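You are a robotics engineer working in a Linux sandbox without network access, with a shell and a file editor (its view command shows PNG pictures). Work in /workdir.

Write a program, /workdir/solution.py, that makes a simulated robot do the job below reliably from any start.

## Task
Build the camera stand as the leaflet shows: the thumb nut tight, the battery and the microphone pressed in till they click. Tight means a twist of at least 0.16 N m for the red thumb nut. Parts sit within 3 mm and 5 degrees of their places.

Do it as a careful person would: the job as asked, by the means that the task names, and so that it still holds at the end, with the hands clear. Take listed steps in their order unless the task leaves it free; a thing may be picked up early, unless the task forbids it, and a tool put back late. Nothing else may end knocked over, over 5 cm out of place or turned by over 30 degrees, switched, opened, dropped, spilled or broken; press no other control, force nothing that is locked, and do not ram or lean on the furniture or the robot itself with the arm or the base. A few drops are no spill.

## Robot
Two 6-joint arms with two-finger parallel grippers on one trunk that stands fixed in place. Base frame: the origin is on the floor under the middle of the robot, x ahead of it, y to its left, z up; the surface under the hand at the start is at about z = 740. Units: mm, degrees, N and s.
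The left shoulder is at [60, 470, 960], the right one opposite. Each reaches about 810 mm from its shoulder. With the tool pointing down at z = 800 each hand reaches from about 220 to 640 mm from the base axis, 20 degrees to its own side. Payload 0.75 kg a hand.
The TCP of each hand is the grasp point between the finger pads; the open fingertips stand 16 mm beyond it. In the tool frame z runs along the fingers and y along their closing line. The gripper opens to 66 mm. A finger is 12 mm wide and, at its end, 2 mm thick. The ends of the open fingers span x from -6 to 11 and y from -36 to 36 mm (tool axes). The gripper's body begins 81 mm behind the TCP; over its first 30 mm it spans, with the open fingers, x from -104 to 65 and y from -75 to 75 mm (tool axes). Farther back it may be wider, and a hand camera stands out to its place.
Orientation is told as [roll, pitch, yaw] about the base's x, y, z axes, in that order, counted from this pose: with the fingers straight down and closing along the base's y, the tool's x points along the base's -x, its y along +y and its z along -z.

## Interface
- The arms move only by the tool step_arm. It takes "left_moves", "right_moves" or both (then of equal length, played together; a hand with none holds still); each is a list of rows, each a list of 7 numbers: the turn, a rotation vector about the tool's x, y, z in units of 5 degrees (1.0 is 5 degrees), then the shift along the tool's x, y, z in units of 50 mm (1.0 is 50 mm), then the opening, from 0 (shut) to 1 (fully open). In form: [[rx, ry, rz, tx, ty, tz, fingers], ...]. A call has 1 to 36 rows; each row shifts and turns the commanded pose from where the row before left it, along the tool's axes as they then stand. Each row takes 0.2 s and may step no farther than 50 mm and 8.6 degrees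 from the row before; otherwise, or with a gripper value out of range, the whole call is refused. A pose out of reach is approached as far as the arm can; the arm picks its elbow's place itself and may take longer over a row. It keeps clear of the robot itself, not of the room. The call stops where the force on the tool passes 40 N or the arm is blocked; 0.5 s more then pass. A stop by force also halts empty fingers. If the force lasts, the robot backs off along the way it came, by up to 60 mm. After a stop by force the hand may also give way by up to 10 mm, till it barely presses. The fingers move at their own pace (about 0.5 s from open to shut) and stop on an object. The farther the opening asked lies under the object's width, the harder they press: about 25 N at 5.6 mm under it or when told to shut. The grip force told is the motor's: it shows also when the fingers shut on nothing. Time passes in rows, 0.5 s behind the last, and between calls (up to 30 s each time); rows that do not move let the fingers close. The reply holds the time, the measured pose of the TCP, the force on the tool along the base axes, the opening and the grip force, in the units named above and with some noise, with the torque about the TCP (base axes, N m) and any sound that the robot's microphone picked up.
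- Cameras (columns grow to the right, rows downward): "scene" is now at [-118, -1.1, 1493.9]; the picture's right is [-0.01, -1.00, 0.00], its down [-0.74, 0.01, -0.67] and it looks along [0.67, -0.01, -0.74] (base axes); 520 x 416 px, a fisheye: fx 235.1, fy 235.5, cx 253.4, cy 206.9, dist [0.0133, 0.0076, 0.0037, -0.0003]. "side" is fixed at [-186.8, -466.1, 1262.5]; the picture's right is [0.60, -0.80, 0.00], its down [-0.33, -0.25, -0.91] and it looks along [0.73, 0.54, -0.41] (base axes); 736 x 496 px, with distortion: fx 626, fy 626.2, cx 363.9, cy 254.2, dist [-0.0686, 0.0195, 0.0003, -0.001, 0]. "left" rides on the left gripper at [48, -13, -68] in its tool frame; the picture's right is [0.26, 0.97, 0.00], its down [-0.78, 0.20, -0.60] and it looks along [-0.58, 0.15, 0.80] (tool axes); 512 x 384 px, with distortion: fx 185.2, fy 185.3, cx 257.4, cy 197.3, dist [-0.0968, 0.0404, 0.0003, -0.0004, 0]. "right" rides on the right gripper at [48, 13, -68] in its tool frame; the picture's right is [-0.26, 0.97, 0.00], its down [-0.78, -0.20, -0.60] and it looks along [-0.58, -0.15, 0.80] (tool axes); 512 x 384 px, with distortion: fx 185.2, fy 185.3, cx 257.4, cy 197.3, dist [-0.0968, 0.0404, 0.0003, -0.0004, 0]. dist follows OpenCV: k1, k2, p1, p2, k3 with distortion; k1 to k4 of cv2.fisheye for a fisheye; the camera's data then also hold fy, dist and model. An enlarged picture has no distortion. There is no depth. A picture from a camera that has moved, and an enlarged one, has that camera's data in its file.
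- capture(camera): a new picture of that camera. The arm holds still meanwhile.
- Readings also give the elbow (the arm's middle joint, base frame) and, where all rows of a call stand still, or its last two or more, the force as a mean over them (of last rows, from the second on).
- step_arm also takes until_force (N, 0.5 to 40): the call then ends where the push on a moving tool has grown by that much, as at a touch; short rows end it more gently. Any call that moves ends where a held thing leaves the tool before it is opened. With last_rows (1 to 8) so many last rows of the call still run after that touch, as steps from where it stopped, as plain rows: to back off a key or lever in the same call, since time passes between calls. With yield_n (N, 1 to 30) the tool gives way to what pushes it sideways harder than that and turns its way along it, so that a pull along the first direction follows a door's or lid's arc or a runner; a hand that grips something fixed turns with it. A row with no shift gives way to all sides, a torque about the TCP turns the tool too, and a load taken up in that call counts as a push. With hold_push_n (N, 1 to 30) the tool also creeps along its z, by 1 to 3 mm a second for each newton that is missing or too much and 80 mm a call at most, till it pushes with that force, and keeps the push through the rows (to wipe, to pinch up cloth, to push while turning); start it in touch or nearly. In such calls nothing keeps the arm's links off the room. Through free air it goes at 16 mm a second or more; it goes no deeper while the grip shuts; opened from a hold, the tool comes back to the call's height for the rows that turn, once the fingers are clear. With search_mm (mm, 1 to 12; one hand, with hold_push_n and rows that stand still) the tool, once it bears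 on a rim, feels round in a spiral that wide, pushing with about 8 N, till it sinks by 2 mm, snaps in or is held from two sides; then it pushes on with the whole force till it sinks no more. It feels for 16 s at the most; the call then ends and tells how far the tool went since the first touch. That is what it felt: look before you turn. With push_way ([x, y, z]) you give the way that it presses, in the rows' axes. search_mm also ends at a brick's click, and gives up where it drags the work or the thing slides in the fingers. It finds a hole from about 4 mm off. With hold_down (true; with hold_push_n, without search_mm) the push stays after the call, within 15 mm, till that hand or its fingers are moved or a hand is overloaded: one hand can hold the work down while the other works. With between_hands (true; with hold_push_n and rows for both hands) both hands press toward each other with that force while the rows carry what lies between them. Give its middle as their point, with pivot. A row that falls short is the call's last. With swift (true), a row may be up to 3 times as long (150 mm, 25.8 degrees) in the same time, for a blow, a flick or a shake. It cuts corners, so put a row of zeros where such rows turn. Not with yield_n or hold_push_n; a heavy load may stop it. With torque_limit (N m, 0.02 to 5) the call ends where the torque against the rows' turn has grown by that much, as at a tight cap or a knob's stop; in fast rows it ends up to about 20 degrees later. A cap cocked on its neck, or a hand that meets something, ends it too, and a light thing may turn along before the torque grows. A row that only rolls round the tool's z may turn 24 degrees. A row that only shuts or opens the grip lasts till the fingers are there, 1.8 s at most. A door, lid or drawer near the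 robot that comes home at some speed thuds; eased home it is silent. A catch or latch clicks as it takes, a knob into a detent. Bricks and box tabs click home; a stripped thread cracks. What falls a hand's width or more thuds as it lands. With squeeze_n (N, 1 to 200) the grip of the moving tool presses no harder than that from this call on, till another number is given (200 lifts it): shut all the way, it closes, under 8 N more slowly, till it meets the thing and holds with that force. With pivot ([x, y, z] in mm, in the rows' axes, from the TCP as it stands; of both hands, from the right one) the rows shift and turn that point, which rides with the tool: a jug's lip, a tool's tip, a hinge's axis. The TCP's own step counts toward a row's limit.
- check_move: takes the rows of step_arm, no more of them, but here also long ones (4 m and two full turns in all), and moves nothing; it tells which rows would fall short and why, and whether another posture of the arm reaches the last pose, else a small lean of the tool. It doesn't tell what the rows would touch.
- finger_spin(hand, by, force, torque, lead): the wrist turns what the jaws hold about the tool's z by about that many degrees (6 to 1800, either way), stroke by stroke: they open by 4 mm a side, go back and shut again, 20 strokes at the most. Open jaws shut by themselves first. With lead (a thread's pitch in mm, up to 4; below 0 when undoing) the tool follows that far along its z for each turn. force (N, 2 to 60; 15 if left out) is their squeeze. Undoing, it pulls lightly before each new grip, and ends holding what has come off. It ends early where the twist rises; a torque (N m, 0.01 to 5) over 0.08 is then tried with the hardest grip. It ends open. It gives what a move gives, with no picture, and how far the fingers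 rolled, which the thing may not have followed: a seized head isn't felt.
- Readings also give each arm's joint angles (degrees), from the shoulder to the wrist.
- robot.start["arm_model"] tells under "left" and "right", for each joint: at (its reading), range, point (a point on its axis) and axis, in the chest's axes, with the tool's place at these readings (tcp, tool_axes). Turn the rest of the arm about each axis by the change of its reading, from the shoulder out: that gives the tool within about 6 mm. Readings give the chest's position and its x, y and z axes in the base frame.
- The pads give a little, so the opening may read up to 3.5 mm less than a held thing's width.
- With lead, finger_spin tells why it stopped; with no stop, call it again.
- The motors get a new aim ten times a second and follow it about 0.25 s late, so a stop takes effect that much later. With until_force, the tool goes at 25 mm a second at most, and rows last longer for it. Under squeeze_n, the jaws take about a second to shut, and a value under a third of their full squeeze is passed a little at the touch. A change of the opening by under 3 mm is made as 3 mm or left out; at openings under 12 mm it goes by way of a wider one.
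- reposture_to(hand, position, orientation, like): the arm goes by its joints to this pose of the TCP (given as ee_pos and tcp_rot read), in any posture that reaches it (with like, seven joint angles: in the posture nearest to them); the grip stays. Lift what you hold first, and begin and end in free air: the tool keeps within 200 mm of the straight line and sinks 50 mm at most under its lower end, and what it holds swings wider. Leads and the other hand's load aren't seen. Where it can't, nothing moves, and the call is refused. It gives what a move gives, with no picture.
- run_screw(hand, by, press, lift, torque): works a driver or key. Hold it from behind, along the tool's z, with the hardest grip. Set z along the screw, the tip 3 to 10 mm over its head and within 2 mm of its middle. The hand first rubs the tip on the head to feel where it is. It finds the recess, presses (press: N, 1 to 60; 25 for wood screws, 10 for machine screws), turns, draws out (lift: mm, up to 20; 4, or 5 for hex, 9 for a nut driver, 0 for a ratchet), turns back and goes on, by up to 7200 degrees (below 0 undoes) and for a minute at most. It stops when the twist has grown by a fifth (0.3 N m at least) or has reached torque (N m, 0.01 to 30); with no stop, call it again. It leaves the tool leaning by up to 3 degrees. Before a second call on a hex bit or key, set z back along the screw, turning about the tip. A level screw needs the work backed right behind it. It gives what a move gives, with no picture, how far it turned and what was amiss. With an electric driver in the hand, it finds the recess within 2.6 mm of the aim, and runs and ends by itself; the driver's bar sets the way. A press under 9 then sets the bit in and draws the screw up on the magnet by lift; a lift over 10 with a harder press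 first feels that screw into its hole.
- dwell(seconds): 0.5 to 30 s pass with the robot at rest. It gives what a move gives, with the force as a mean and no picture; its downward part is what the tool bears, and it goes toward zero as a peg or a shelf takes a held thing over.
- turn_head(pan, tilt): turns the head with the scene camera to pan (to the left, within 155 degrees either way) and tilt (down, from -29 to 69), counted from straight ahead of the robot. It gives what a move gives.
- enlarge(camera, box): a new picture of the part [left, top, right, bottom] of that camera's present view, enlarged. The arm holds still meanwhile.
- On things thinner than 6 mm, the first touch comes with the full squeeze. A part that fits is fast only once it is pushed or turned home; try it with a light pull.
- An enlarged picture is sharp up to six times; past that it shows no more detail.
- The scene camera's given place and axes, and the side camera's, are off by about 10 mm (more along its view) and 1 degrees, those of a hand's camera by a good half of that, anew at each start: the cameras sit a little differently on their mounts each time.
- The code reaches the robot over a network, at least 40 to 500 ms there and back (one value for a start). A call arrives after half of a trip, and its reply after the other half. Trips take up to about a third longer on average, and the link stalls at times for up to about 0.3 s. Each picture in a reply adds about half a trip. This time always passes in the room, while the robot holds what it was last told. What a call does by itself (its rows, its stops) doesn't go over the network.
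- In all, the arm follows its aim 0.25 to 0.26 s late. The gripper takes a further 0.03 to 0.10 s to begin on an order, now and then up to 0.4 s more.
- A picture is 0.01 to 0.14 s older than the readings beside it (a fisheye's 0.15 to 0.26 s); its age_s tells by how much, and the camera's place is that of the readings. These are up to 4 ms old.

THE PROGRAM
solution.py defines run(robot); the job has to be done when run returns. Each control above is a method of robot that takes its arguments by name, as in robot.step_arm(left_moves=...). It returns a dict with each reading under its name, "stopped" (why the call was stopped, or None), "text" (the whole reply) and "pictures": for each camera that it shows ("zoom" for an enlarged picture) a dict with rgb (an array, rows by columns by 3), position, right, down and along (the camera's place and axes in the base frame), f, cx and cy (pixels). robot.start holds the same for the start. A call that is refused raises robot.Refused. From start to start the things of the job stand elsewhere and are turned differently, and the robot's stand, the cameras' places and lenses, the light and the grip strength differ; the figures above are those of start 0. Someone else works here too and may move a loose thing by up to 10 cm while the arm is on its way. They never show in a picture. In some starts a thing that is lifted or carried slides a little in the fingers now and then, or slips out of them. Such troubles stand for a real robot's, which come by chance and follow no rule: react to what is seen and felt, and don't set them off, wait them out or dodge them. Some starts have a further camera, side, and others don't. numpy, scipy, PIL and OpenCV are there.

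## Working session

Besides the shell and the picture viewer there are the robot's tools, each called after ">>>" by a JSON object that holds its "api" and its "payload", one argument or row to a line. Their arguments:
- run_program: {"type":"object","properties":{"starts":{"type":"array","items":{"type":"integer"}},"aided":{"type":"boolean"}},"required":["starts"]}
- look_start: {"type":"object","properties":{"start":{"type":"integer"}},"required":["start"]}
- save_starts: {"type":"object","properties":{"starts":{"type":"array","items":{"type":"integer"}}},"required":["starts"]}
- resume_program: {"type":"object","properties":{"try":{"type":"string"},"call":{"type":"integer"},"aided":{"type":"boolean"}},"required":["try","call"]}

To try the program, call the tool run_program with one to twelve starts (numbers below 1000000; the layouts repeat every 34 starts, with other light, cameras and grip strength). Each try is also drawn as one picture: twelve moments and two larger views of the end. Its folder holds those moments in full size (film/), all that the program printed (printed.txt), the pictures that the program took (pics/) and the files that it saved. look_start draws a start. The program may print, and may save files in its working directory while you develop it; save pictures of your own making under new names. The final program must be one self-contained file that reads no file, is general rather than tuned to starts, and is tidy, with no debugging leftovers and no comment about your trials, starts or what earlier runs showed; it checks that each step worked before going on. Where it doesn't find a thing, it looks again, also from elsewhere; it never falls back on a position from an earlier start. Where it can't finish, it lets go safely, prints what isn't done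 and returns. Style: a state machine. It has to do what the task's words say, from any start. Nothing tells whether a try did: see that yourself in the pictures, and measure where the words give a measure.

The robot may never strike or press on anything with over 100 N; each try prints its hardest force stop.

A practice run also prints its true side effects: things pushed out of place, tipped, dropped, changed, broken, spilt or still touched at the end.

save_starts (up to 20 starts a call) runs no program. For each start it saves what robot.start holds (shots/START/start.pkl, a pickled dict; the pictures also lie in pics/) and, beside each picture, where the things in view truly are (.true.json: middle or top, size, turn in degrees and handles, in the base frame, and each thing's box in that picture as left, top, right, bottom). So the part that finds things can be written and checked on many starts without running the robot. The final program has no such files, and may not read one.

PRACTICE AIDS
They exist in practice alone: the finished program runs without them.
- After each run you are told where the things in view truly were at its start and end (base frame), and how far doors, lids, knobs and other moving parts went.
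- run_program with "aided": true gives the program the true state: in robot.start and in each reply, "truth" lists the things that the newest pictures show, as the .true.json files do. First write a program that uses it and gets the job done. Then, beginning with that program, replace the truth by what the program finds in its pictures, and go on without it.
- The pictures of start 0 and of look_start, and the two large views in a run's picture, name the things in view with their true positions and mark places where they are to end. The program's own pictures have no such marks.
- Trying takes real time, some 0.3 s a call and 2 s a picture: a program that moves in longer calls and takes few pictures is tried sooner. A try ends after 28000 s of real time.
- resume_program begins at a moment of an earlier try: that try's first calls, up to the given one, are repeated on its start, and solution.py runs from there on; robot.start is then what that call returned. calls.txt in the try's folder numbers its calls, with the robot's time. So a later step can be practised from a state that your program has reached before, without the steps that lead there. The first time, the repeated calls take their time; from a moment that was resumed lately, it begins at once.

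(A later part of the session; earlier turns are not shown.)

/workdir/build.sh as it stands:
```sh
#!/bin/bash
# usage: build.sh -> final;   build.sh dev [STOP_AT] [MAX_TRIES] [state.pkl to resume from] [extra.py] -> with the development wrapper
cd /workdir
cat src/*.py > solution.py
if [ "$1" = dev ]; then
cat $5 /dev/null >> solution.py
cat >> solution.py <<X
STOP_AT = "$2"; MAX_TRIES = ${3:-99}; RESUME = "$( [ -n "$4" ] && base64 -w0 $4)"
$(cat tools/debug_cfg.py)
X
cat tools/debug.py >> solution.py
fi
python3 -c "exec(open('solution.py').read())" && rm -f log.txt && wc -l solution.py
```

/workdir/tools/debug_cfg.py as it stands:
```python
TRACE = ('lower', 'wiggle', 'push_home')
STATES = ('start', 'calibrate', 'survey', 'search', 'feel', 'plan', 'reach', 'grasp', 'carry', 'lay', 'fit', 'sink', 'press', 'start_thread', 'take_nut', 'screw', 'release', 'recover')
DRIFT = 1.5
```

>>> {"api": "run_program", "payload": {
  "starts": [4024,4025,4026,4027,4028,4029,4030,4031,4032,4033,4034,4035]
}}

```text
start 4024: the program ran to its end; ended at 1529 s after 790 calls; force stops 0; side effects: none; picture: runs/067_start4024/film.png
truly, at the start (base frame, mm): square column middle [548.0, 472.0, 836.0], turned -90.0 degrees; black arm middle [414.0, 359.0, 767.0], turned 7.0 degrees; steel counterweight middle [400.0, -279.0, 761.0], turned -27.0 degrees; ring light middle [535.0, -115.0, 758.0], turned -90.0 degrees; blue camera middle [300.0, -201.0, 761.0], turned 167.0 degrees; orange battery middle [663.0, 393.0, 753.0], turned -83.0 degrees; red thumb nut middle [512.0, -324.0, 747.0], turned 178.0 degrees; microphone middle [725.0, -213.0, 752.0], turned 14.0 degrees; steel foot middle [468.0, 113.0, 771.0], turned -90.0 degrees; project board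 middle [473.0, 110.0, 759.0], turned -90.0 degrees
truly, at the end (base frame, mm): square column middle [469.0, 154.0, 846.0], turned -90.0 degrees; black arm middle [470.0, 102.0, 916.0], turned -90.0 degrees; steel counterweight middle [469.0, 214.0, 921.0], turned -37.0 degrees; ring light middle [470.0, 42.0, 913.0], turned -105.0 degrees; blue camera middle [471.0, 43.0, 912.0], turned 90.0 degrees; orange battery middle [469.0, 217.0, 772.0], turned -90.0 degrees; red thumb nut middle [469.0, 153.0, 929.0], turned 26.0 degrees; microphone middle [471.0, 42.0, 950.0], turned 26.0 degrees
Setback: the counterweight has slid too far in the jaws.

start 4025: the program ran to its end; ended at 1497 s after 802 calls; force stops 0; side effects: none; picture: runs/067_start4025/film.png
truly, at the start (base frame, mm): square column middle [548.0, 422.0, 836.0], turned -90.0 degrees; black arm middle [386.0, 316.0, 767.0], turned 179.0 degrees; steel counterweight middle [512.0, -412.0, 752.0], turned -118.0 degrees; ring light middle [498.0, -177.0, 758.0], turned 75.0 degrees; blue camera middle [346.0, 47.0, 770.0], turned 30.0 degrees; orange battery middle [463.0, 434.0, 762.0], turned -136.0 degrees; red thumb nut middle [353.0, -140.0, 756.0], turned 86.0 degrees; microphone middle [671.0, -341.0, 752.0], turned 164.0 degrees; steel foot middle [468.0, 63.0, 771.0], turned -90.0 degrees; project board middle [473.0, 60.0, 759.0], turned -90.0 degrees
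truly, at the end (base frame, mm): square column middle [469.0, 103.0, 846.0], turned 90.0 degrees; black arm middle [470.0, 52.0, 916.0], turned -89.0 degrees; steel counterweight middle [469.0, 164.0, 921.0], turned -104.0 degrees; ring light middle [470.0, -7.0, 913.0], turned -7.0 degrees; blue camera middle [471.0, -8.0, 912.0], turned 91.0 degrees; orange battery middle [469.0, 166.0, 772.0], turned 90.0 degrees; red thumb nut middle [469.0, 102.0, 929.0], turned 124.0 degrees; microphone middle [471.0, -9.0, 950.0], turned 170.0 degrees
Setback: the right arm was stopped: stopped in row 8 (right hand): the held thing left the tool; the commanded pose is now the measured one.

start 4026: the program ran to its end; ended at 1598 s after 733 calls; force stops 0; side effects: none; picture: runs/067_start4026/film.png
truly, at the start (base frame, mm): square column middle [598.0, 372.0, 836.0], turned -90.0 degrees; black arm middle [521.0, 245.0, 767.0], turned 0.0 degrees; steel counterweight middle [450.0, -321.0, 761.0], turned -131.0 degrees; ring light middle [612.0, -212.0, 758.0], turned -113.0 degrees; blue camera middle [351.0, -129.0, 761.0], turned -31.0 degrees; orange battery middle [399.0, 365.0, 762.0], turned -62.0 degrees; red thumb nut middle [476.0, -384.0, 756.0], turned 95.0 degrees; microphone middle [678.0, -410.0, 752.0], turned -107.0 degrees; steel foot middle [518.0, 13.0, 771.0], turned -90.0 degrees; project board middle [523.0, 10.0, 759.0], turned -90.0 degrees
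truly, at the end (base frame, mm): square column middle [519.0, 54.0, 846.0], turned -90.0 degrees; black arm middle [520.0, 2.0, 916.0], turned -89.0 degrees; steel counterweight middle [519.0, 115.0, 921.0], turned 112.0 degrees; ring light middle [521.0, -57.0, 912.0], turned -103.0 degrees; blue camera middle [521.0, -57.0, 912.0], turned 91.0 degrees; orange battery middle [518.0, 117.0, 772.0], turned 90.0 degrees; red thumb nut middle [520.0, 53.0, 929.0], turned 122.0 degrees; microphone middle [522.0, -59.0, 950.0], turned -124.0 degrees

start 4027: the program ran to its end; ended at 1688 s after 815 calls; force stops 0; side effects: none; picture: runs/067_start4027/film.png
truly, at the start (base frame, mm): square column middle [598.0, 422.0, 836.0], turned -90.0 degrees; black arm middle [521.0, 295.0, 767.0], turned 0.0 degrees; steel counterweight middle [590.0, -375.0, 752.0], turned -45.0 degrees; ring light middle [531.0, -236.0, 758.0], turned 51.0 degrees; blue camera middle [696.0, -329.0, 761.0], turned 49.0 degrees; orange battery middle [337.0, 216.0, 753.0], turned 177.0 degrees; red thumb nut middle [343.0, 9.0, 747.0], turned 125.0 degrees; microphone middle [332.0, -235.0, 752.0], turned 128.0 degrees; steel foot middle [518.0, 63.0, 771.0], turned -90.0 degrees; project board middle [523.0, 60.0, 759.0], turned -90.0 degrees
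truly, at the end (base frame, mm): square column middle [517.0, 105.0, 846.0], turned -90.0 degrees; black arm middle [519.0, 54.0, 916.0], turned -88.0 degrees; steel counterweight middle [517.0, 166.0, 921.0], turned -53.0 degrees; ring light middle [521.0, -5.0, 913.0], turned 169.0 degrees; blue camera middle [521.0, -6.0, 913.0], turned 92.0 degrees; orange battery middle [516.0, 168.0, 772.0], turned -90.0 degrees; red thumb nut middle [518.0, 104.0, 929.0], turned 101.0 degrees; microphone middle [522.0, -7.0, 950.0], turned -103.0 degrees
Setback: the right arm was stopped: stopped in row 8 (right hand): the held thing left the tool; the commanded pose is now the measured one.
Setback: the right arm was stopped: stopped in row 6 (right hand): the held thing left the tool; the commanded pose is now the measured one.

start 4028: the program ran to its end; ended at 1301 s after 708 calls; force stops 0; side effects: none; picture: runs/067_start4028/film.png
truly, at the start (base frame, mm): square column middle [598.0, 422.0, 836.0], turned -90.0 degrees; black arm middle [521.0, 295.0, 767.0], turned 0.0 degrees; steel counterweight middle [474.0, -202.0, 761.0], turned -54.0 degrees; ring light middle [624.0, -192.0, 758.0], turned -114.0 degrees; blue camera middle [356.0, 28.0, 761.0], turned -179.0 degrees; orange battery middle [369.0, 137.0, 761.0], turned -136.0 degrees; red thumb nut middle [375.0, -120.0, 756.0], turned 158.0 degrees; microphone middle [385.0, -275.0, 761.0], turned -74.0 degrees; steel foot middle [518.0, 63.0, 771.0], turned -90.0 degrees; project board middle [523.0, 60.0, 759.0], turned -90.0 degrees
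truly, at the end (base frame, mm): square column middle [517.0, 104.0, 846.0], turned -90.0 degrees; black arm middle [517.0, 52.0, 916.0], turned -90.0 degrees; steel counterweight middle [518.0, 164.0, 921.0], turned -34.0 degrees; ring light middle [517.0, -7.0, 913.0], turned -63.0 degrees; blue camera middle [518.0, -7.0, 912.0], turned -90.0 degrees; orange battery middle [517.0, 167.0, 772.0], turned 90.0 degrees; red thumb nut middle [517.0, 103.0, 929.0], turned -123.0 degrees; microphone middle [518.0, -8.0, 950.0], turned -91.0 degrees

start 4029: the program ran to its end; ended at 1792 s after 827 calls; force stops 0; side effects: none; picture: runs/067_start4029/film.png
truly, at the start (base frame, mm): square column middle [598.0, 422.0, 836.0], turned -90.0 degrees; black arm middle [521.0, 295.0, 767.0], turned 0.0 degrees; steel counterweight middle [378.0, -64.0, 761.0], turned 125.0 degrees; ring light middle [592.0, -173.0, 758.0], turned 96.0 degrees; blue camera middle [482.0, -362.0, 761.0], turned 47.0 degrees; orange battery middle [529.0, 444.0, 762.0], turned -52.0 degrees; red thumb nut middle [559.0, -396.0, 747.0], turned -173.0 degrees; microphone middle [653.0, -289.0, 761.0], turned 171.0 degrees; steel foot middle [518.0, 63.0, 771.0], turned -90.0 degrees; project board middle [523.0, 60.0, 759.0], turned -90.0 degrees
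truly, at the end (base frame, mm): square column middle [519.0, 104.0, 846.0], turned -90.0 degrees; black arm middle [521.0, 52.0, 916.0], turned -89.0 degrees; steel counterweight middle [519.0, 164.0, 921.0], turned 84.0 degrees; ring light middle [521.0, -7.0, 913.0], turned 56.0 degrees; blue camera middle [522.0, -7.0, 913.0], turned 91.0 degrees; orange battery middle [518.0, 167.0, 772.0], turned -90.0 degrees; red thumb nut middle [520.0, 103.0, 929.0], turned 128.0 degrees; microphone middle [523.0, -8.0, 950.0], turned -139.0 degrees

start 4030: the program ran to its end; ended at 1882 s after 793 calls; force stops 0; side effects: none; picture: runs/067_start4030/film.png
truly, at the start (base frame, mm): square column middle [598.0, 372.0, 836.0], turned -90.0 degrees; black arm middle [476.0, 259.0, 767.0], turned 180.0 degrees; steel counterweight middle [724.0, -323.0, 752.0], turned 86.0 degrees; ring light middle [575.0, -224.0, 758.0], turned -166.0 degrees; blue camera middle [346.0, -77.0, 761.0], turned 170.0 degrees; orange battery middle [405.0, 144.0, 762.0], turned 140.0 degrees; red thumb nut middle [350.0, -239.0, 747.0], turned 10.0 degrees; microphone middle [539.0, -424.0, 752.0], turned -95.0 degrees; steel foot middle [518.0, 13.0, 771.0], turned -90.0 degrees; project board middle [523.0, 10.0, 759.0], turned -90.0 degrees
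truly, at the end (base frame, mm): square column middle [519.0, 53.0, 846.0], turned -90.0 degrees; black arm middle [521.0, 2.0, 916.0], turned -89.0 degrees; steel counterweight middle [520.0, 114.0, 921.0], turned 27.0 degrees; ring light middle [522.0, -57.0, 913.0], turned 137.0 degrees; blue camera middle [522.0, -58.0, 913.0], turned -89.0 degrees; orange battery middle [519.0, 116.0, 772.0], turned -90.0 degrees; red thumb nut middle [520.0, 52.0, 929.0], turned 107.0 degrees; microphone middle [523.0, -59.0, 950.0], turned -105.0 degrees
Setback: the right arm was stopped: stopped in row 6 (right hand): the held thing left the tool; the commanded pose is now the measured one.

start 4031: the program ran to its end; ended at 1517 s after 782 calls; force stops 0; side effects: none; picture: runs/067_start4031/film.png
truly, at the start (base frame, mm): square column middle [548.0, 322.0, 836.0], turned -90.0 degrees; black arm middle [471.0, 195.0, 767.0], turned 0.0 degrees; steel counterweight middle [289.0, -317.0, 752.0], turned 180.0 degrees; ring light middle [535.0, -265.0, 758.0], turned -90.0 degrees; blue camera middle [589.0, -89.0, 770.0], turned 121.0 degrees; orange battery middle [665.0, 316.0, 753.0], turned -9.0 degrees; red thumb nut middle [288.0, -125.0, 747.0], turned -69.0 degrees; microphone middle [299.0, -249.0, 752.0], turned -1.0 degrees; steel foot middle [468.0, -37.0, 771.0], turned -90.0 degrees; project board middle [473.0, -40.0, 759.0], turned -90.0 degrees; leaflet middle [757.0, -38.0, 873.0], turned -90.0 degrees
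truly, at the end (base frame, mm): square column middle [469.0, 4.0, 846.0], turned -90.0 degrees; black arm middle [470.0, -48.0, 916.0], turned -89.0 degrees; steel counterweight middle [468.0, 64.0, 921.0], turned 121.0 degrees; ring light middle [470.0, -107.0, 913.0], turned 150.0 degrees; blue camera middle [471.0, -108.0, 913.0], turned 90.0 degrees; orange battery middle [468.0, 67.0, 772.0], turned -90.0 degrees; red thumb nut middle [469.0, 2.0, 929.0], turned -142.0 degrees; microphone middle [471.0, -109.0, 950.0], turned -77.0 degrees
Setback: the battery is not where it was.

start 4032: the program ran to its end; ended at 1385 s after 698 calls; force stops 0; side effects: none; picture: runs/067_start4032/film.png
truly, at the start (base frame, mm): square column middle [598.0, 522.0, 836.0], turned -90.0 degrees; black arm middle [414.0, 524.0, 767.0], turned 128.0 degrees; steel counterweight middle [499.0, -20.0, 761.0], turned 98.0 degrees; ring light middle [632.0, -70.0, 758.0], turned -81.0 degrees; blue camera middle [398.0, 40.0, 770.0], turned -4.0 degrees; orange battery middle [658.0, 561.0, 761.0], turned 130.0 degrees; red thumb nut middle [571.0, -287.0, 747.0], turned -97.0 degrees; microphone middle [365.0, -121.0, 755.0], turned 132.0 degrees; steel foot middle [518.0, 163.0, 771.0], turned -90.0 degrees; project board middle [523.0, 160.0, 759.0], turned -90.0 degrees
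truly, at the end (base frame, mm): square column middle [518.0, 204.0, 846.0], turned 90.0 degrees; black arm middle [519.0, 152.0, 916.0], turned -89.0 degrees; steel counterweight middle [518.0, 264.0, 921.0], turned -2.0 degrees; ring light middle [521.0, 93.0, 913.0], turned -90.0 degrees; blue camera middle [520.0, 93.0, 913.0], turned -89.0 degrees; orange battery middle [518.0, 267.0, 772.0], turned 90.0 degrees; red thumb nut middle [519.0, 203.0, 929.0], turned 41.0 degrees; microphone middle [520.0, 92.0, 950.0], turned -108.0 degrees

start 4033: the program ran to its end; ended at 1461 s after 775 calls; force stops 0; side effects: none; picture: runs/067_start4033/film.png
truly, at the start (base frame, mm): square column middle [548.0, 322.0, 836.0], turned -90.0 degrees; black arm middle [356.0, 259.0, 767.0], turned -107.0 degrees; steel counterweight middle [400.0, -314.0, 761.0], turned 155.0 degrees; ring light middle [567.0, -280.0, 758.0], turned -95.0 degrees; blue camera middle [600.0, -90.0, 770.0], turned 22.0 degrees; orange battery middle [605.0, 313.0, 762.0], turned 3.0 degrees; red thumb nut middle [282.0, -213.0, 747.0], turned -170.0 degrees; microphone middle [580.0, -158.0, 761.0], turned 77.0 degrees; steel foot middle [468.0, -37.0, 771.0], turned -90.0 degrees; project board middle [473.0, -40.0, 759.0], turned -90.0 degrees
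truly, at the end (base frame, mm): square column middle [469.0, 3.0, 846.0], turned -90.0 degrees; black arm middle [471.0, -48.0, 916.0], turned -89.0 degrees; steel counterweight middle [469.0, 64.0, 921.0], turned 140.0 degrees; ring light middle [472.0, -107.0, 913.0], turned -136.0 degrees; blue camera middle [472.0, -108.0, 912.0], turned -89.0 degrees; orange battery middle [469.0, 66.0, 772.0], turned 90.0 degrees; red thumb nut middle [470.0, 2.0, 929.0], turned 94.0 degrees; microphone middle [472.0, -109.0, 950.0], turned -120.0 degrees
Setback: the ring light is not where it was.

start 4034: the program ran to its end; ended at 1490 s after 731 calls; force stops 0; side effects: none; picture: runs/067_start4034/film.png
truly, at the start (base frame, mm): square column middle [548.0, 422.0, 836.0], turned -90.0 degrees; black arm middle [387.0, 450.0, 767.0], turned -119.0 degrees; steel counterweight middle [569.0, -349.0, 757.0], turned 39.0 degrees; ring light middle [524.0, -156.0, 758.0], turned 2.0 degrees; blue camera middle [294.0, -234.0, 761.0], turned -76.0 degrees; orange battery middle [291.0, 213.0, 753.0], turned -13.0 degrees; red thumb nut middle [305.0, 41.0, 747.0], turned -25.0 degrees; microphone middle [431.0, -305.0, 761.0], turned -70.0 degrees; steel foot middle [468.0, 63.0, 771.0], turned -90.0 degrees; project board middle [473.0, 60.0, 759.0], turned -90.0 degrees
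truly, at the end (base frame, mm): square column middle [469.0, 104.0, 846.0], turned 90.0 degrees; black arm middle [469.0, 52.0, 916.0], turned -90.0 degrees; steel counterweight middle [469.0, 164.0, 921.0], turned -110.0 degrees; ring light middle [469.0, -7.0, 913.0], turned -80.0 degrees; blue camera middle [470.0, -7.0, 912.0], turned -89.0 degrees; orange battery middle [469.0, 167.0, 772.0], turned -90.0 degrees; red thumb nut middle [469.0, 103.0, 929.0], turned -84.0 degrees; microphone middle [470.0, -8.0, 950.0], turned -100.0 degrees

start 4035: the program ran to its end; ended at 2221 s after 1003 calls; force stops 0; side effects: none; picture: runs/067_start4035/film.png
truly, at the start (base frame, mm): square column middle [598.0, 422.0, 836.0], turned -90.0 degrees; black arm middle [440.0, 520.0, 764.0], turned -89.0 degrees; steel counterweight middle [563.0, -416.0, 752.0], turned 23.0 degrees; ring light middle [703.0, -286.0, 755.0], turned 9.0 degrees; blue camera middle [392.0, -247.0, 770.0], turned 17.0 degrees; orange battery middle [723.0, 392.0, 753.0], turned -45.0 degrees; red thumb nut middle [495.0, -366.0, 747.0], turned 5.0 degrees; microphone middle [639.0, 14.0, 761.0], turned -64.0 degrees
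truly, at the end (base frame, mm): square column middle [520.0, 103.0, 846.0], turned -91.0 degrees; black arm middle [519.0, 52.0, 916.0], turned -91.0 degrees; steel counterweight middle [521.0, 164.0, 921.0], turned 56.0 degrees; ring light middle [517.0, -7.0, 913.0], turned 48.0 degrees; blue camera middle [518.0, -8.0, 912.0], turned -92.0 degrees; orange battery middle [520.0, 166.0, 772.0], turned -90.0 degrees; red thumb nut middle [520.0, 102.0, 929.0], turned -168.0 degrees; microphone middle [518.0, -9.0, 950.0], turned 145.0 degrees
No hand can bring the counterweight to its place from where it seems to lie.
Setback: the counterweight is not to be seen.
No hand can bring the counterweight to its place from where it seems to lie.
```

View /workdir/runs/067_start4035/film.png

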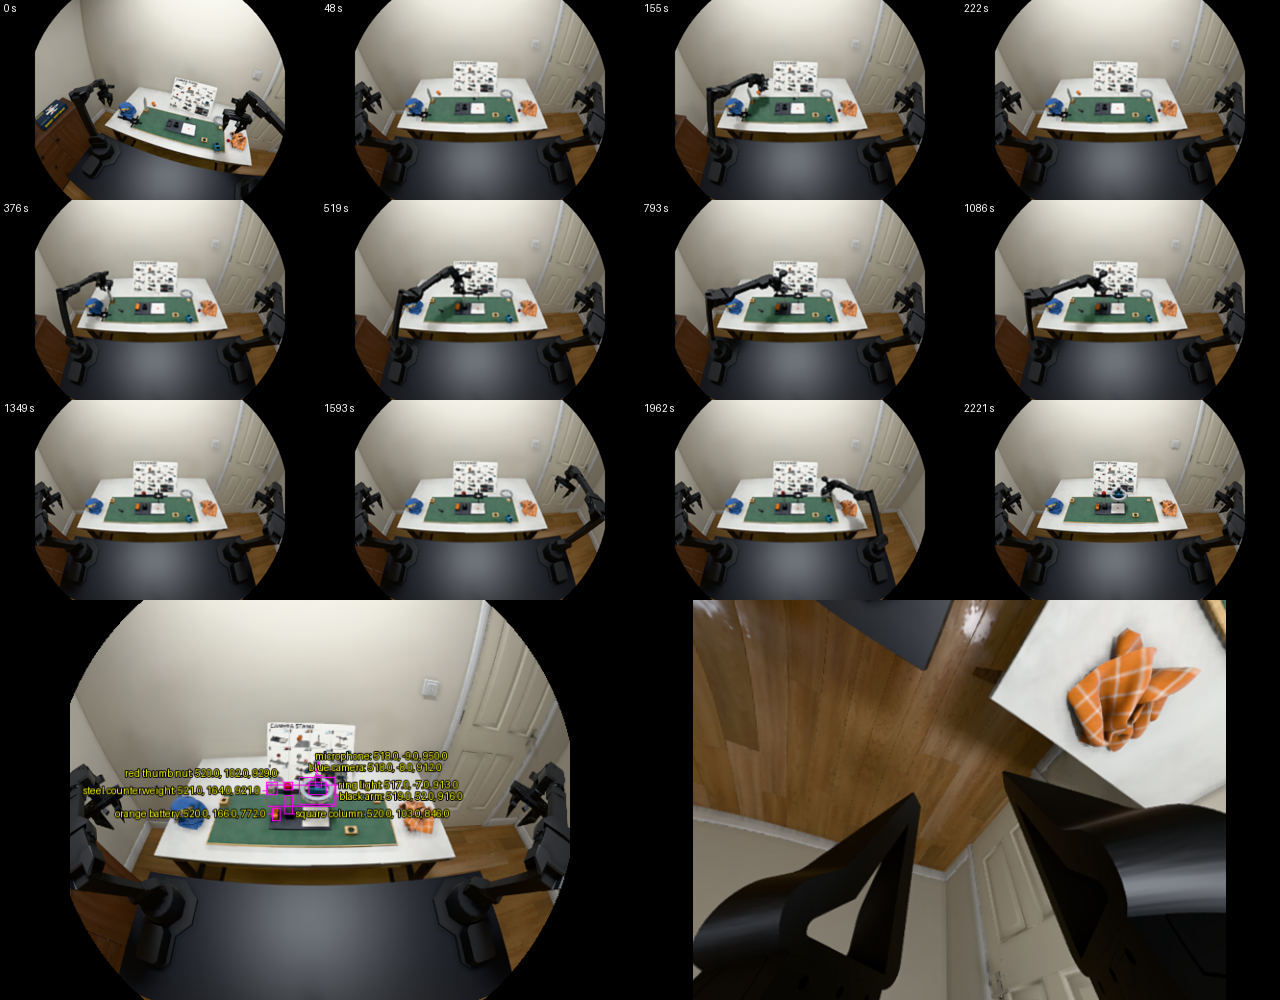

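```bash
cd /workdir; grep -l "No hand can" runs/0[3-6]*/printed.txt; ./build.sh dev "ring light"
```

```text
runs/032_start115/printed.txt
runs/039_start1017/printed.txt
runs/054_start1025/printed.txt
runs/067_start4035/printed.txt
2788 solution.py
```

>>> {"api": "run_program", "payload": {
  "starts": [4035,4069,4103]
}}

```text
start 4035: the program ran to its end; ended at 2020 s after 892 calls; force stops 0; side effects: none; picture: runs/068_start4035/film.png
truly, at the start (base frame, mm): square column middle [598.0, 422.0, 836.0], turned -90.0 degrees; black arm middle [440.0, 520.0, 764.0], turned -89.0 degrees; steel counterweight middle [563.0, -416.0, 752.0], turned 23.0 degrees; ring light middle [703.0, -286.0, 755.0], turned 9.0 degrees; blue camera middle [392.0, -247.0, 770.0], turned 17.0 degrees; orange battery middle [723.0, 392.0, 753.0], turned -45.0 degrees; red thumb nut middle [495.0, -366.0, 747.0], turned 5.0 degrees; microphone middle [639.0, 14.0, 761.0], turned -64.0 degrees
truly, at the end (base frame, mm): square column middle [518.0, 106.0, 846.0], turned -90.0 degrees; black arm middle [518.0, 56.0, 919.0], turned -91.0 degrees; steel counterweight middle [519.0, 169.0, 918.0], turned 57.0 degrees; ring light middle [703.0, -286.0, 755.0], turned 9.0 degrees; blue camera middle [392.0, -247.0, 770.0], turned 17.0 degrees; orange battery middle [518.0, 167.0, 772.0], turned -90.0 degrees; red thumb nut middle [518.0, 107.0, 929.0], turned 171.0 degrees; microphone middle [482.0, 324.0, 761.0], turned 149.0 degrees
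Setback: the battery has slid too far in the jaws.
Setback: the thumb nut is not where it was.
Setback: the counterweight lies otherwise than it seemed.
Setback: the jaws do not hold the counterweight.
No hand can bring the counterweight to its place from where it seems to lie.
Setback: the counterweight is not to be seen.
No hand can bring the counterweight to its place from where it seems to lie.
Setback: the counterweight has slid too far in the jaws.
seated ['foot', 'batt', 'colu', 'arm', 'thum', 'coun'] tries [0, 3, 1, 1, 4, 9, 0, 0, 0] real 1896

start 4069: the program ran to its end; ended at 1390 s after 740 calls; force stops 0; side effects: none; picture: runs/068_start4069/film.png
truly, at the start (base frame, mm): square column middle [598.0, 422.0, 836.0], turned -90.0 degrees; black arm middle [440.0, 520.0, 764.0], turned -89.0 degrees; steel counterweight middle [563.0, -416.0, 752.0], turned 23.0 degrees; ring light middle [703.0, -286.0, 755.0], turned 9.0 degrees; blue camera middle [392.0, -247.0, 770.0], turned 17.0 degrees; orange battery middle [723.0, 392.0, 753.0], turned -45.0 degrees; red thumb nut middle [495.0, -366.0, 747.0], turned 5.0 degrees; microphone middle [639.0, 14.0, 761.0], turned -64.0 degrees; steel foot middle [518.0, 63.0, 771.0], turned -90.0 degrees; project board middle [523.0, 60.0, 759.0], turned -90.0 degrees
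truly, at the end (base frame, mm): square column middle [519.0, 105.0, 846.0], turned -90.0 degrees; black arm middle [518.0, 55.0, 919.0], turned -91.0 degrees; steel counterweight middle [521.0, 168.0, 918.0], turned 59.0 degrees; ring light middle [703.0, -286.0, 755.0], turned 9.0 degrees; blue camera middle [392.0, -247.0, 770.0], turned 17.0 degrees; orange battery middle [519.0, 167.0, 772.0], turned -90.0 degrees; red thumb nut middle [519.0, 106.0, 929.0], turned -19.0 degrees; microphone middle [451.0, 278.0, 761.0], turned 120.0 degrees
Setback: the thumb nut has slid too far in the jaws.
seated ['foot', 'batt', 'colu', 'arm', 'thum', 'coun'] tries [0, 2, 1, 1, 3, 3, 0, 0, 0] real 1349

start 4103: the program ran to its end; ended at 1574 s after 790 calls; force stops 0; side effects: none; picture: runs/068_start4103/film.png
truly, at the start (base frame, mm): square column middle [598.0, 422.0, 836.0], turned -90.0 degrees; black arm middle [440.0, 520.0, 764.0], turned -89.0 degrees; steel counterweight middle [563.0, -416.0, 752.0], turned 23.0 degrees; ring light middle [703.0, -286.0, 755.0], turned 9.0 degrees; blue camera middle [392.0, -247.0, 770.0], turned 17.0 degrees; orange battery middle [723.0, 392.0, 753.0], turned -45.0 degrees; red thumb nut middle [495.0, -366.0, 747.0], turned 5.0 degrees; microphone middle [639.0, 14.0, 761.0], turned -64.0 degrees; steel foot middle [518.0, 63.0, 771.0], turned -90.0 degrees; project board middle [523.0, 60.0, 759.0], turned -90.0 degrees
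truly, at the end (base frame, mm): square column middle [520.0, 105.0, 846.0], turned -91.0 degrees; black arm middle [519.0, 55.0, 919.0], turned -91.0 degrees; steel counterweight middle [522.0, 168.0, 918.0], turned 58.0 degrees; ring light middle [703.0, -286.0, 755.0], turned 9.0 degrees; blue camera middle [392.0, -247.0, 770.0], turned 17.0 degrees; orange battery middle [521.0, 166.0, 772.0], turned -91.0 degrees; red thumb nut middle [520.0, 106.0, 929.0], turned 143.0 degrees; microphone middle [465.0, 263.0, 761.0], turned -179.0 degrees
Setback: the left arm cannot go straight on.
Setback: something is in the way of the left hand.
Setback: the thumb nut is not where it was.
seated ['foot', 'batt', 'colu', 'arm', 'thum', 'coun'] tries [0, 4, 1, 1, 4, 3, 0, 0, 0] real 1522
```

```bash
cd /workdir && L=runs/068_start4035/log.txt; grep -n "counterw" $L | grep -v "== \(survey\|carry\|fit\|sink\|release\|grasp\)" | cut -c1-170 | awk 'NR<4 || $2>1250' | head -75; grep "END" $L | sed 's/.*base/base/'
```

```text
31:  85.0  139   find counterweight 0.31 [  43.8 -466.9    1.6] t5.5 y0
32:  85.0  148   find counterweight 0.35 [  45.7 -461.6    0. ] t0.2 y2
66: 224.9  244   weigh#0 counterweight 0.33 [  45.8 -461.5   -0.2] t1.1 y2 moved 0.3 0.9
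383:1283.7 1305   weigh#0 counterweight 0.61 [181.9 131.1   9.4] t36.0 y-1 moved 0.4 0.4
385:1283.7 1305 == plan counterweight call 478
386:1283.7 1306   move counterweight left cost 4.1  w 38 final tilts 35 70 [23. 68. 39.  0. 36. 14.] [  14.   35.   91.   81.   65. -120.]
387:1283.7 1306 == reach counterweight call 478
389:1302.6 1316   weigh#128 counterweight 0.54 [186.1 131.   29.7] t37.0 y1 moved 20.5 1.1
390:1302.6 1316 PRINT Setback: the counterweight lies otherwise than it seemed.
391:1302.6 1316 == recover counterweight call 481
399:1320.7 1329   weigh#0 counterweight 0.37 [185.5 130.5  29.6] t39.8 y-0 moved 0.8 3.0
400:1320.7 1334   find counterweight 0.41 [ 153.  -176.     9.8] t36.8 y-0
401:1320.7 1341   find counterweight 0.44 [ 173.  -132.9    5.3] t18.8 y-2
403:1320.7 1341 == plan counterweight call 486
404:1320.7 1343   move counterweight left cost 4.9  w 38 final tilts 39 75 [23. 64. 45. -1. 30. 15.] [  13.   37.   92.   86.   69. -124.]
405:1320.7 1343 == reach counterweight call 486
407:1347.4 1352   weigh#131 counterweight 0.56 [183.7 131.2  33.6] t39.2 y-0 moved 4.6 2.2
409:1351.7 1355   weigh#133 counterweight 0.41 [185.4 130.6  31. ] t39.1 y-1 moved 3.2 0.1
414:1361.8 1360 PRINT Setback: the jaws do not hold the counterweight.
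415:1361.8 1360 == recover counterweight call 495
423:1379.8 1380   find counterweight 0.42 [ 173.3 -132.5    5.3] t18.7 y-3
424:1379.8 1387   find counterweight 0.44 [ 172.8 -132.9    5.4] t19.0 y-1
426:1379.8 1387 == plan counterweight call 500
427:1379.8 1389 PRINT No hand can bring the counterweight to its place from where it seems to lie.
428:1379.8 1389 == search counterweight call 500
430:1408.4 1402   find counterweight 0.20 [ 44.1 -67.5  16.5] t0.0 y-3
432:1418.5 1411   find counterweight 0.42 [  45.1 -472.7   -0.6] t0.1 y0
434:1441.4 1427   find counterweight 0.22 [ -0.5 388.1  20.7] t38.1 y-2
436:1450.1 1436   find counterweight 0.26 [ 39.8 415.1   1.5] t5.7 y-0
438:1477.4 1454   find counterweight 0.26 [ 162.4 -331.4    5.7] t38.5 y6
440:1504.5 1471   find counterweight 0.25 [220.  150.6   3.3] t2.7 y-1
441:1504.5 1471   find counterweight 0.00 None
443:1531.0 1489   find counterweight 0.29 [ -83.9 -378.2   20.7] t30.6 y3
445:1554.2 1505   find counterweight 0.30 [-84.5 540.6  11.8] t18.6 y-1
447:1579.9 1522   find counterweight 0.17 [-45.7 -76.6  24.6] t25.9 y-5
449:1609.0 1541   find counterweight 0.11 [-175.6  124.9   23.4] t109.5 y-1
451:1636.2 1559   find counterweight 0.18 [-164.2 -275.5    2.4] t3.4 y-0
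453:1661.5 1576   find counterweight 0.21 [ 31.9 131.3  38. ] t89.6 y16
454:1661.5 1576 PRINT Setback: the counterweight is not to be seen.
455:1661.5 1576 == recover counterweight call 547
463:1675.7 1588   weigh#0 counterweight 0.51 [ 173.  -132.6    5.6] t18.9 y-1 moved 0.4 0.3
465:1675.7 1588 == plan counterweight call 549
466:1675.7 1589 PRINT No hand can bring the counterweight to its place from where it seems to lie.
467:1675.7 1589 == search counterweight call 549
469:1694.1 1603   find counterweight 0.28 [ 158.7 -105.7    3.3] t36.4 y1
471:1703.4 1611   find counterweight 0.52 [  29.2 -470.5    5.4] t0.2 y1
475:1725.0 1637   find counterweight 0.24 [  44.7 -464.9   -0.9] t22.7 y2
483:1747.0 1652   weigh#0 counterweight 0.33 [  44.7 -465.4   -0.5] t23.4 y1 moved 0.6 0.7
485:1747.0 1653 == plan counterweight call 558
486:1747.0 1655   move counterweight right cost 4.8  w 38 RELAY [-120.    0.    9.] t0.0 y120 tilts 3 25 [ 9. 45. 79. -7. 53. 99.] [ 63.  57.  57. -21.  45.  43.]
487:1747.0 1655 == reach counterweight call 558
489:1763.2 1664   weigh#155 counterweight 0.31 [  42.9 -468.7   -1. ] t13.3 y-1 moved 4.2 11.1
491:1767.4 1668   weigh#157 counterweight 0.30 [  41.9 -471.5    0.9] t12.5 y1 moved 3.6 0.9
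499:1793.4 1689 PRINT Setback: the counterweight has slid too far in the jaws.
500:1793.4 1689 == recover counterweight call 571
504:1808.8 1704 == lay counterweight call 575
514:1837.7 1734   weigh#0 counterweight 0.65 [ -40.1 -359.7    8.6] t0.5 y0 moved 0.5 0.5
516:1837.7 1734 == plan counterweight call 590
517:1837.7 1736   move counterweight right cost 4.8  w 38 RELAY [-120. -120.    9.] t0.0 y90 tilts 0 0 [23. 37. 93. -4. 49. 23.] [ 52.  51.  66.  -4.  62. -38.]
518:1837.7 1736 == reach counterweight call 590
520:1855.1 1746   weigh#162 counterweight 0.69 [ -39.9 -359.9    7.4] t0.9 y-1 moved 1.6 0.9
522:1855.1 1746   weigh#164 counterweight 0.61 [ -39.5 -359.7    8.4] t0.1 y-1 moved 0.1 0.0
524:1860.0 1750   weigh#166 counterweight 0.66 [ -39.7 -359.9    8. ] t0.4 y1 moved 0.5 0.4
526:1860.0 1751   weigh#168 counterweight 0.58 [ -39.6 -359.7    8.5] t0.3 y1 moved 0.0 0.0
534:1882.9 1769 == lay counterweight call 603
544:1912.4 1799   weigh#0 counterweight 0.68 [-118.6 -117.5    9.1] t0.8 y90 moved 2.9 0.8
546:1912.4 1799 == plan counterweight call 616
547:1912.4 1801   move counterweight left cost 0.7  w 38 final tilts 25 25 [ 62.  56.  58. -18.  43.  45.] [ 26.  32.  72.  24.  64. -70.]
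548:1912.4 1801 == reach counterweight call 616
550:1934.7 1813   weigh#172 counterweight 0.58 [-118.6 -117.9    9.2] t0.9 y92 moved 2.5 0.9
552:1934.7 1814   weigh#174 counterweight 0.58 [-118.4 -117.9    9.1] t0.5 y93 moved 0.0 0.0
554:1939.9 1818   weigh#176 counterweight 0.61 [-119.2 -117.5   10.1] t1.4 y90 moved 1.4 1.0
556:1939.9 1819   weigh#178 counterweight 0.60 [-118.7 -117.8    9.5] t0.7 y92 moved 0.0 0.0
573:2006.3 1882   weigh#182 counterweight 0.77 [ -4.4 108.4 165.9] t0.7 y31 moved 0.6 0.7
574:2006.3 1882   weigh#183 counterweight 0.77 [ -4.4 108.4 165.9] t0.6 y31 moved 4.8 1.5
base [509.87  56.11 754.34]
```

```bash
cd /workdir && grep -B4 -A1 "PRINT" runs/068_start4103/log.txt | grep -v "fit#" | cut -c1-290
```

```text
 184.4  208   weigh#22 microphone 0.31 [128.4 -64.2  10.4] t76.5 y-51 moved 1.8 1.1
 194.3  213   settle l from [-0.5  1.2 -2.5 -0.1  0.4  1.1] to [ 0.4  0.1  0.5 -0.1 -0.   0.4] calls 6
 194.3  213   MOVE FAILED l error [  9.8  -7.4 -21.4  -0.1  -0.    0.4] from [ 37.6  67.1  32.    0.9  50.4 -26. ] q [ 37.6  67.1  32.    0.9  50.4 -26. ] goal q [ 37.6  77.8  14.6   0.7  57.  -25.4] rest [ 37.6  66.   31.3   0.8  50.4 -25.8] trim [-0.   0.5 -0.2 -0.1 -0.   0.3] F [ 8.3 -4
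 194.3  213 PRINT Setback: the left arm cannot go straight on.
 194.3  213 == recover microphone call 26
--
 276.0  302   weigh#31 microphone 0.57 [129.1 -72.2  21. ] t89.8 y-67 moved 0.0 0.0
 282.1  304   settle l from [ 0.4  2.3 -0.5  0.5 -0.2  0.2] to [-0.5  0.4  0.6 -0.2 -0.   0.2] calls 3
 284.6  307   drift l [ 0.2  1.   0.4  1.1 -0.4 -1.6] q [ 34.  62.  54.  33.  20. 122.] range [ 34.  59.  54.  35.  18. 116.] [ 34.  63.  60.  39.  19. 120.]
 284.6  307   MOVE FAILED l error [ -3.8  -0.9 -10.3   0.2   0.2  -0.6] from [ 33.6  57.5  62.2  39.7  17.7 114.6] q [ 34.   62.4  53.6  33.5  19.9 122.1] goal q [ 34.2  63.2  53.9  35.2  19.3 120. ] rest [ 34.2  61.7  53.5  34.6  19.5 120.5] trim [-0.   0.2  0.  -0.6  0.2  0.6] F [-0.1  0
 284.6  307 PRINT Setback: something is in the way of the left hand.
 284.6  307 == recover microphone call 39
--
 696.8  694   weigh#85 thumb nut 0.00 [ -28.  -426.6    1. ] t0.4 y0 moved 1.0 0.5
 696.8  694   weigh#87 thumb nut 0.00 [ -21.6 -415.4    0.1] t0.0 y1 moved 0.0 0.0
 696.8  694 PRINT Setback: the thumb nut is not where it was.
 696.8  694 == recover thumb nut call 203
```

```bash
cd /workdir && L=runs/068_start4035/log.txt; grep -n "counterweight [01]\.\|survey#" $L | awk '$2<1290' | cut -c1-120 | head -40; cat src/50_find.py | sed -n 1,135p
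```

```text
31:  85.0  139   find counterweight 0.31 [  43.8 -466.9    1.6] t5.5 y0
32:  85.0  148   find counterweight 0.35 [  45.7 -461.6    0. ] t0.2 y2
36:  85.0  150   survey#18
66: 224.9  244   weigh#0 counterweight 0.33 [  45.8 -461.5   -0.2] t1.1 y2 moved 0.3 0.9
67: 224.9  253   find counterweight 0.34 [  42.3 -465.9    2.9] t10.2 y-1
68: 224.9  263   find counterweight 0.34 [  30.3 -475.7   18.4] t83.9 y-131
72: 224.9  266   survey#28
112: 331.6  341   weigh#0 counterweight 0.30 [  45.8 -461.5   -0.1] t1.1 y2 moved 0.2 0.9
113: 331.6  349   find counterweight 0.33 [  46.2 -467.2    0. ] t0.1 y-1
114: 331.6  357   find counterweight 0.33 [  30.4 -475.7   18.4] t84.2 y-131
117: 331.6  359   survey#39
161: 433.4  439   weigh#0 counterweight 0.31 [  45.8 -461.3   -0.2] t1.3 y2 moved 0.4 1.1
162: 433.4  446   find counterweight 0.35 [  43.1 -466.2    2.3] t8.3 y1
163: 433.4  453   find counterweight 0.34 [  45.6 -462.2    0. ] t0.0 y-2
164: 433.4  453   survey#50
204: 543.1  554   weigh#0 counterweight 0.31 [  45.9 -461.6    0. ] t1.0 y2 moved 0.2 0.8
205: 543.1  559   find counterweight 0.33 [  45.3 -466.2    0. ] t0.1 y-2
206: 543.1  566   find counterweight 0.35 [  45.3 -461.7    0. ] t0.1 y-2
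207: 543.1  566   survey#65
242: 631.8  647   weigh#0 counterweight 0.33 [  45.8 -461.4   -0.2] t1.2 y2 moved 0.4 1.1
243: 631.8  655   find counterweight 0.42 [ 153.  -175.9    9.8] t36.8 y2
244: 631.8  664   find counterweight 0.42 [ 172.9 -132.6    5.4] t19.0 y-2
245: 631.8  665   survey#76
262: 677.0  692   weigh#0 counterweight 0.32 [  45.7 -461.5   -0.2] t1.0 y2 moved 0.2 0.8
263: 677.0  700   find counterweight 0.49 [182.1 130.8   9.6] t35.9 y-1
264: 677.0  709   find counterweight 0.36 [-13.7 -57.1  19. ] t0.1 y-2
265: 677.0  709   survey#81
294: 764.5  772   weigh#0 counterweight 0.62 [182.  131.1   9.4] t36.1 y-1 moved 0.3 0.4
295: 764.5  772   survey#91
# ---------------------------------------------------------------- finding things

BOARD = Body(board_mesh(), np.eye(4))
LEAFLET = Body(leaflet_mesh(), shift(x=220), ("leaflet",))
TABLE = 740.0
ZONE = (-240, 280, -540, 540)
# Scores of a part's fit: beyond doubt, likely right, worth a try, and enough where the part is expected.
SURE, LIKELY, POSSIBLE, FAINT = 0.55, 0.4, 0.2, 0.15
# Print on the battery is darker than what lies round it by more than this share.
INK = 0.1


def find_board(view, bodies):
    """Moves a view from the base frame into the board's frame; tells whether it shows the board."""
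    green = cv2.morphologyEx((view.colours[GREEN] > 0.5).astype(np.uint8), cv2.MORPH_OPEN, np.ones((2, 2), np.uint8))
    joined = cv2.morphologyEx(green, cv2.MORPH_CLOSE, np.ones((9, 9), np.uint8))
    count, labels, stats, _ = cv2.connectedComponentsWithStats(joined)
    if count < 2:
        return False
    rows, columns = np.nonzero(labels == 1 + np.argmax(stats[1:, cv2.CC_STAT_AREA]))
    points = view.on_plane(np.c_[columns, rows], TABLE + MAT)[:, :2].astype(np.float32)
    (x, y), (a, b), yaw = cv2.minAreaRect(points)
    yaw = (yaw + (90 if a > b else 0) + 90) % 180 - 90
    view.pose = inv(frame(rot_z(yaw), (x, y, TABLE))) @ view.pose
    view.nodes = ("scene",)
    fit = Fit([view], bodies, {"scene": spread(15, 1.5)}, np.zeros(3), count=700).solve("scene")
    return fit.matched()[0] > 0.4


def find_leaflet(view):
    """Measures where behind the board the leaflet stands; tells whether the view shows it."""
    view.nodes, start, results = (), LEAFLET.pose, []
    for x, y, yaw in itertools.product((-25, 0, 25), (-40, 0, 40), (-7, 0, 7)):
        LEAFLET.pose = start @ frame(rot_z(yaw), (x, y, 0))
        fit = Fit([view], [LEAFLET], {"leaflet": spread((10, 14, 0.5), (0.1, 0.5, 2.5))}, LEAFLET.pose[:3, 3])
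        results.append((np.mean(fit.solve("leaflet").matched()), LEAFLET.pose))
    score, pose = best_of(results)
    LEAFLET.pose = pose if score > POSSIBLE else start
    return score > POSSIBLE


def off_limits(points):
    """Whether these points lie off the table, or where the head camera sees the leaflet's drawings of the parts."""
    x, y, z = np.moveaxis(apply(inv(LEAFLET.pose), points), -1, 0)
    return (points[..., 0] < -222) | (x + np.maximum(z - 30, 0) > -8) & (np.abs(y) < 225)


def likelihood(part, pose):
    """Less than 1 for a pose that the part would hardly keep, or that reaches into the board's fittings."""
    if off_limits(part.middle(pose)):
        return 0.3
    points = apply(pose, part.skin)
    inside = np.mean(points[:, 2] < ground(points) - 2)
    lean = np.abs(angle_between(pose[2, :3], UP) - np.degrees(np.arccos(part.ups[:part.steady, 2]))).min()
    unpropped = ramp(lean, 3, 8) * (np.ptp(ground(points)) == 0)
    unsteady = 0.2 * max(ramp(lean, 12, 60), unpropped) + 0.3 * part.round * ramp(lean, 60, 75)
    return ramp(inside, 0.5, 0.2) * (1 - unsteady)


def rough_guesses(part, view):
    """Slides the part's resting poses over the table; gives (score, pose) where they suit the picture."""
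    step = 4.0 + part.radius / 30
    spots = np.stack(np.meshgrid(np.arange(*ZONE[:2], step), np.arange(*ZONE[2:], step), [0.0]), -1).reshape(-1, 3)
    spots = spots[~off_limits(spots)]
    spots[:, 2] = floor(spots)
    to_camera = inv(view.pose)
    local = apply(to_camera, spots + min(part.anchor[2], 15) * UP)
    uv = view.pixels(local)
    scale = view.f / np.median(local[view.shows(uv), 2]) if view.shows(uv).any() else 1.0
    if part.colour == STEEL:
        lure = blurred(view.edge_maps(0).max(0), scale * min(part.radius, 70) * 2) * 6 / 255
    else:
        lure = blurred(view.colours[part.colour], scale * 24)
    if part.colour == ORANGE:
        lure *= ramp(blurred(view.colours[ORANGE], scale * 110), 0.6, 0.35)
    inside = np.all((uv > 0) & (uv < view.size), 1) & (local[:, 2] > 60)
    keep = inside & (lookup(lure, *uv.T) > 0.2)
    spots, local = spots[keep], local[keep]
    cells = np.unique(np.round(local[:, :2] / local[:, 2:] / 0.4), axis=0, return_inverse=True)[1].ravel()
    found = []
    for cell in np.unique(cells):
        here = spots[cells == cell]
        middle = here.mean(0)
        middle[2] = floor(middle)
        moves = ((here - middle) @ to_camera[:3, :3].T).astype(np.float32)[:, None]
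        reach = int(np.clip(2 ** np.round(np.log2(view.f / apply(to_camera, middle)[2] * step * 0.8)), 2, 16))
        edges = view.edge_maps(reach) - 0.5 * view.edge_maps(reach).mean(0, np.float32)
        for up in part.ups:
            for yaw in part.yaws(up, 360 / np.ceil(part.radius * 0.7)):
                body = Body(part.mesh, part.lying(up, yaw, *middle[:2]))
                outline = Outline(view, body, [body], middle, 60, whole=True)
                dabs = apply(body.pose, part.dabs)
                seen = np.flatnonzero(view.unblocked(dabs, [body]))[::2]
                if len(outline.points) < 10 or len(seen) < 5:
                    continue
                at = view.pixels(apply(to_camera, dabs[seen]).astype(np.float32) + moves)
                colour = view.average(view.colours, part.dab_colours[seen], at, 0.3)
                good = np.flatnonzero(colour >= 0.6 * colour.max())
                at = view.pixels(apply(to_camera, outline.points).astype(np.float32) + moves[good])
                score = (view.average(edges, outline.turn, at, 13) / 255 + 0.1) * colour[good]
                for _ in range(12 if part.round and up[2] == 1 else 3):
                    best = np.argmax(score)
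                    pose = shift(*(here[good[best]] - middle)) @ body.pose
                    found.append((score[best] * likelihood(part, pose), pose))
                    score[np.linalg.norm(here[good] - here[good[best]], axis=1) < (12 if part.round else 30)] = 0
    return found


def colour_match(part, pose, views, others):
    """How well the colours agree where the part shows, and the largest share of it that one view shows."""
    body, dabs = Body(part.mesh, pose), apply(pose, part.dabs)
    values, colours, halo, share = [np.zeros(0)], [np.zeros(0, int)], [0.0], 0.0
    for view in views:
        uv = view.project(dabs)
        facing = view.unblocked(dabs, [body])
        seen = facing & view.shows(uv) & view.unblocked(dabs, others)
        values.append(view.values(view.colours, part.dab_colours[seen], uv[seen]))
        colours.append(part.dab_colours[seen])
        share = max(share, seen.sum() / max(facing.sum(), 1))
        if part.colour in (RED, ORANGE, BLUE):
            rim = cv2.convexHull(uv.astype(np.float32))[:, 0]
            halo.append(view.values(view.colours, part.colour, rim + 0.4 * (rim - rim.mean(0))).mean())
    values, colours = np.concatenate(values), np.concatenate(colours)
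    if not len(values):
        return 0.0, 0.0
    return np.average(values, weights=np.bincount(colours)[colours] ** -0.5) * (1 - max(halo)), share


def grounded(part, pose, eye):
    """Slides a pose along the line of sight till the part rests on the table or the board."""
    ray = part.middle(pose) - eye
    for _ in range(2):
        points = apply(pose, part.skin)
        pose = shift(*(ray / ray[2] * np.quantile(floor(points) - points[:, 2], 0.995))) @ pose
    return pose
```

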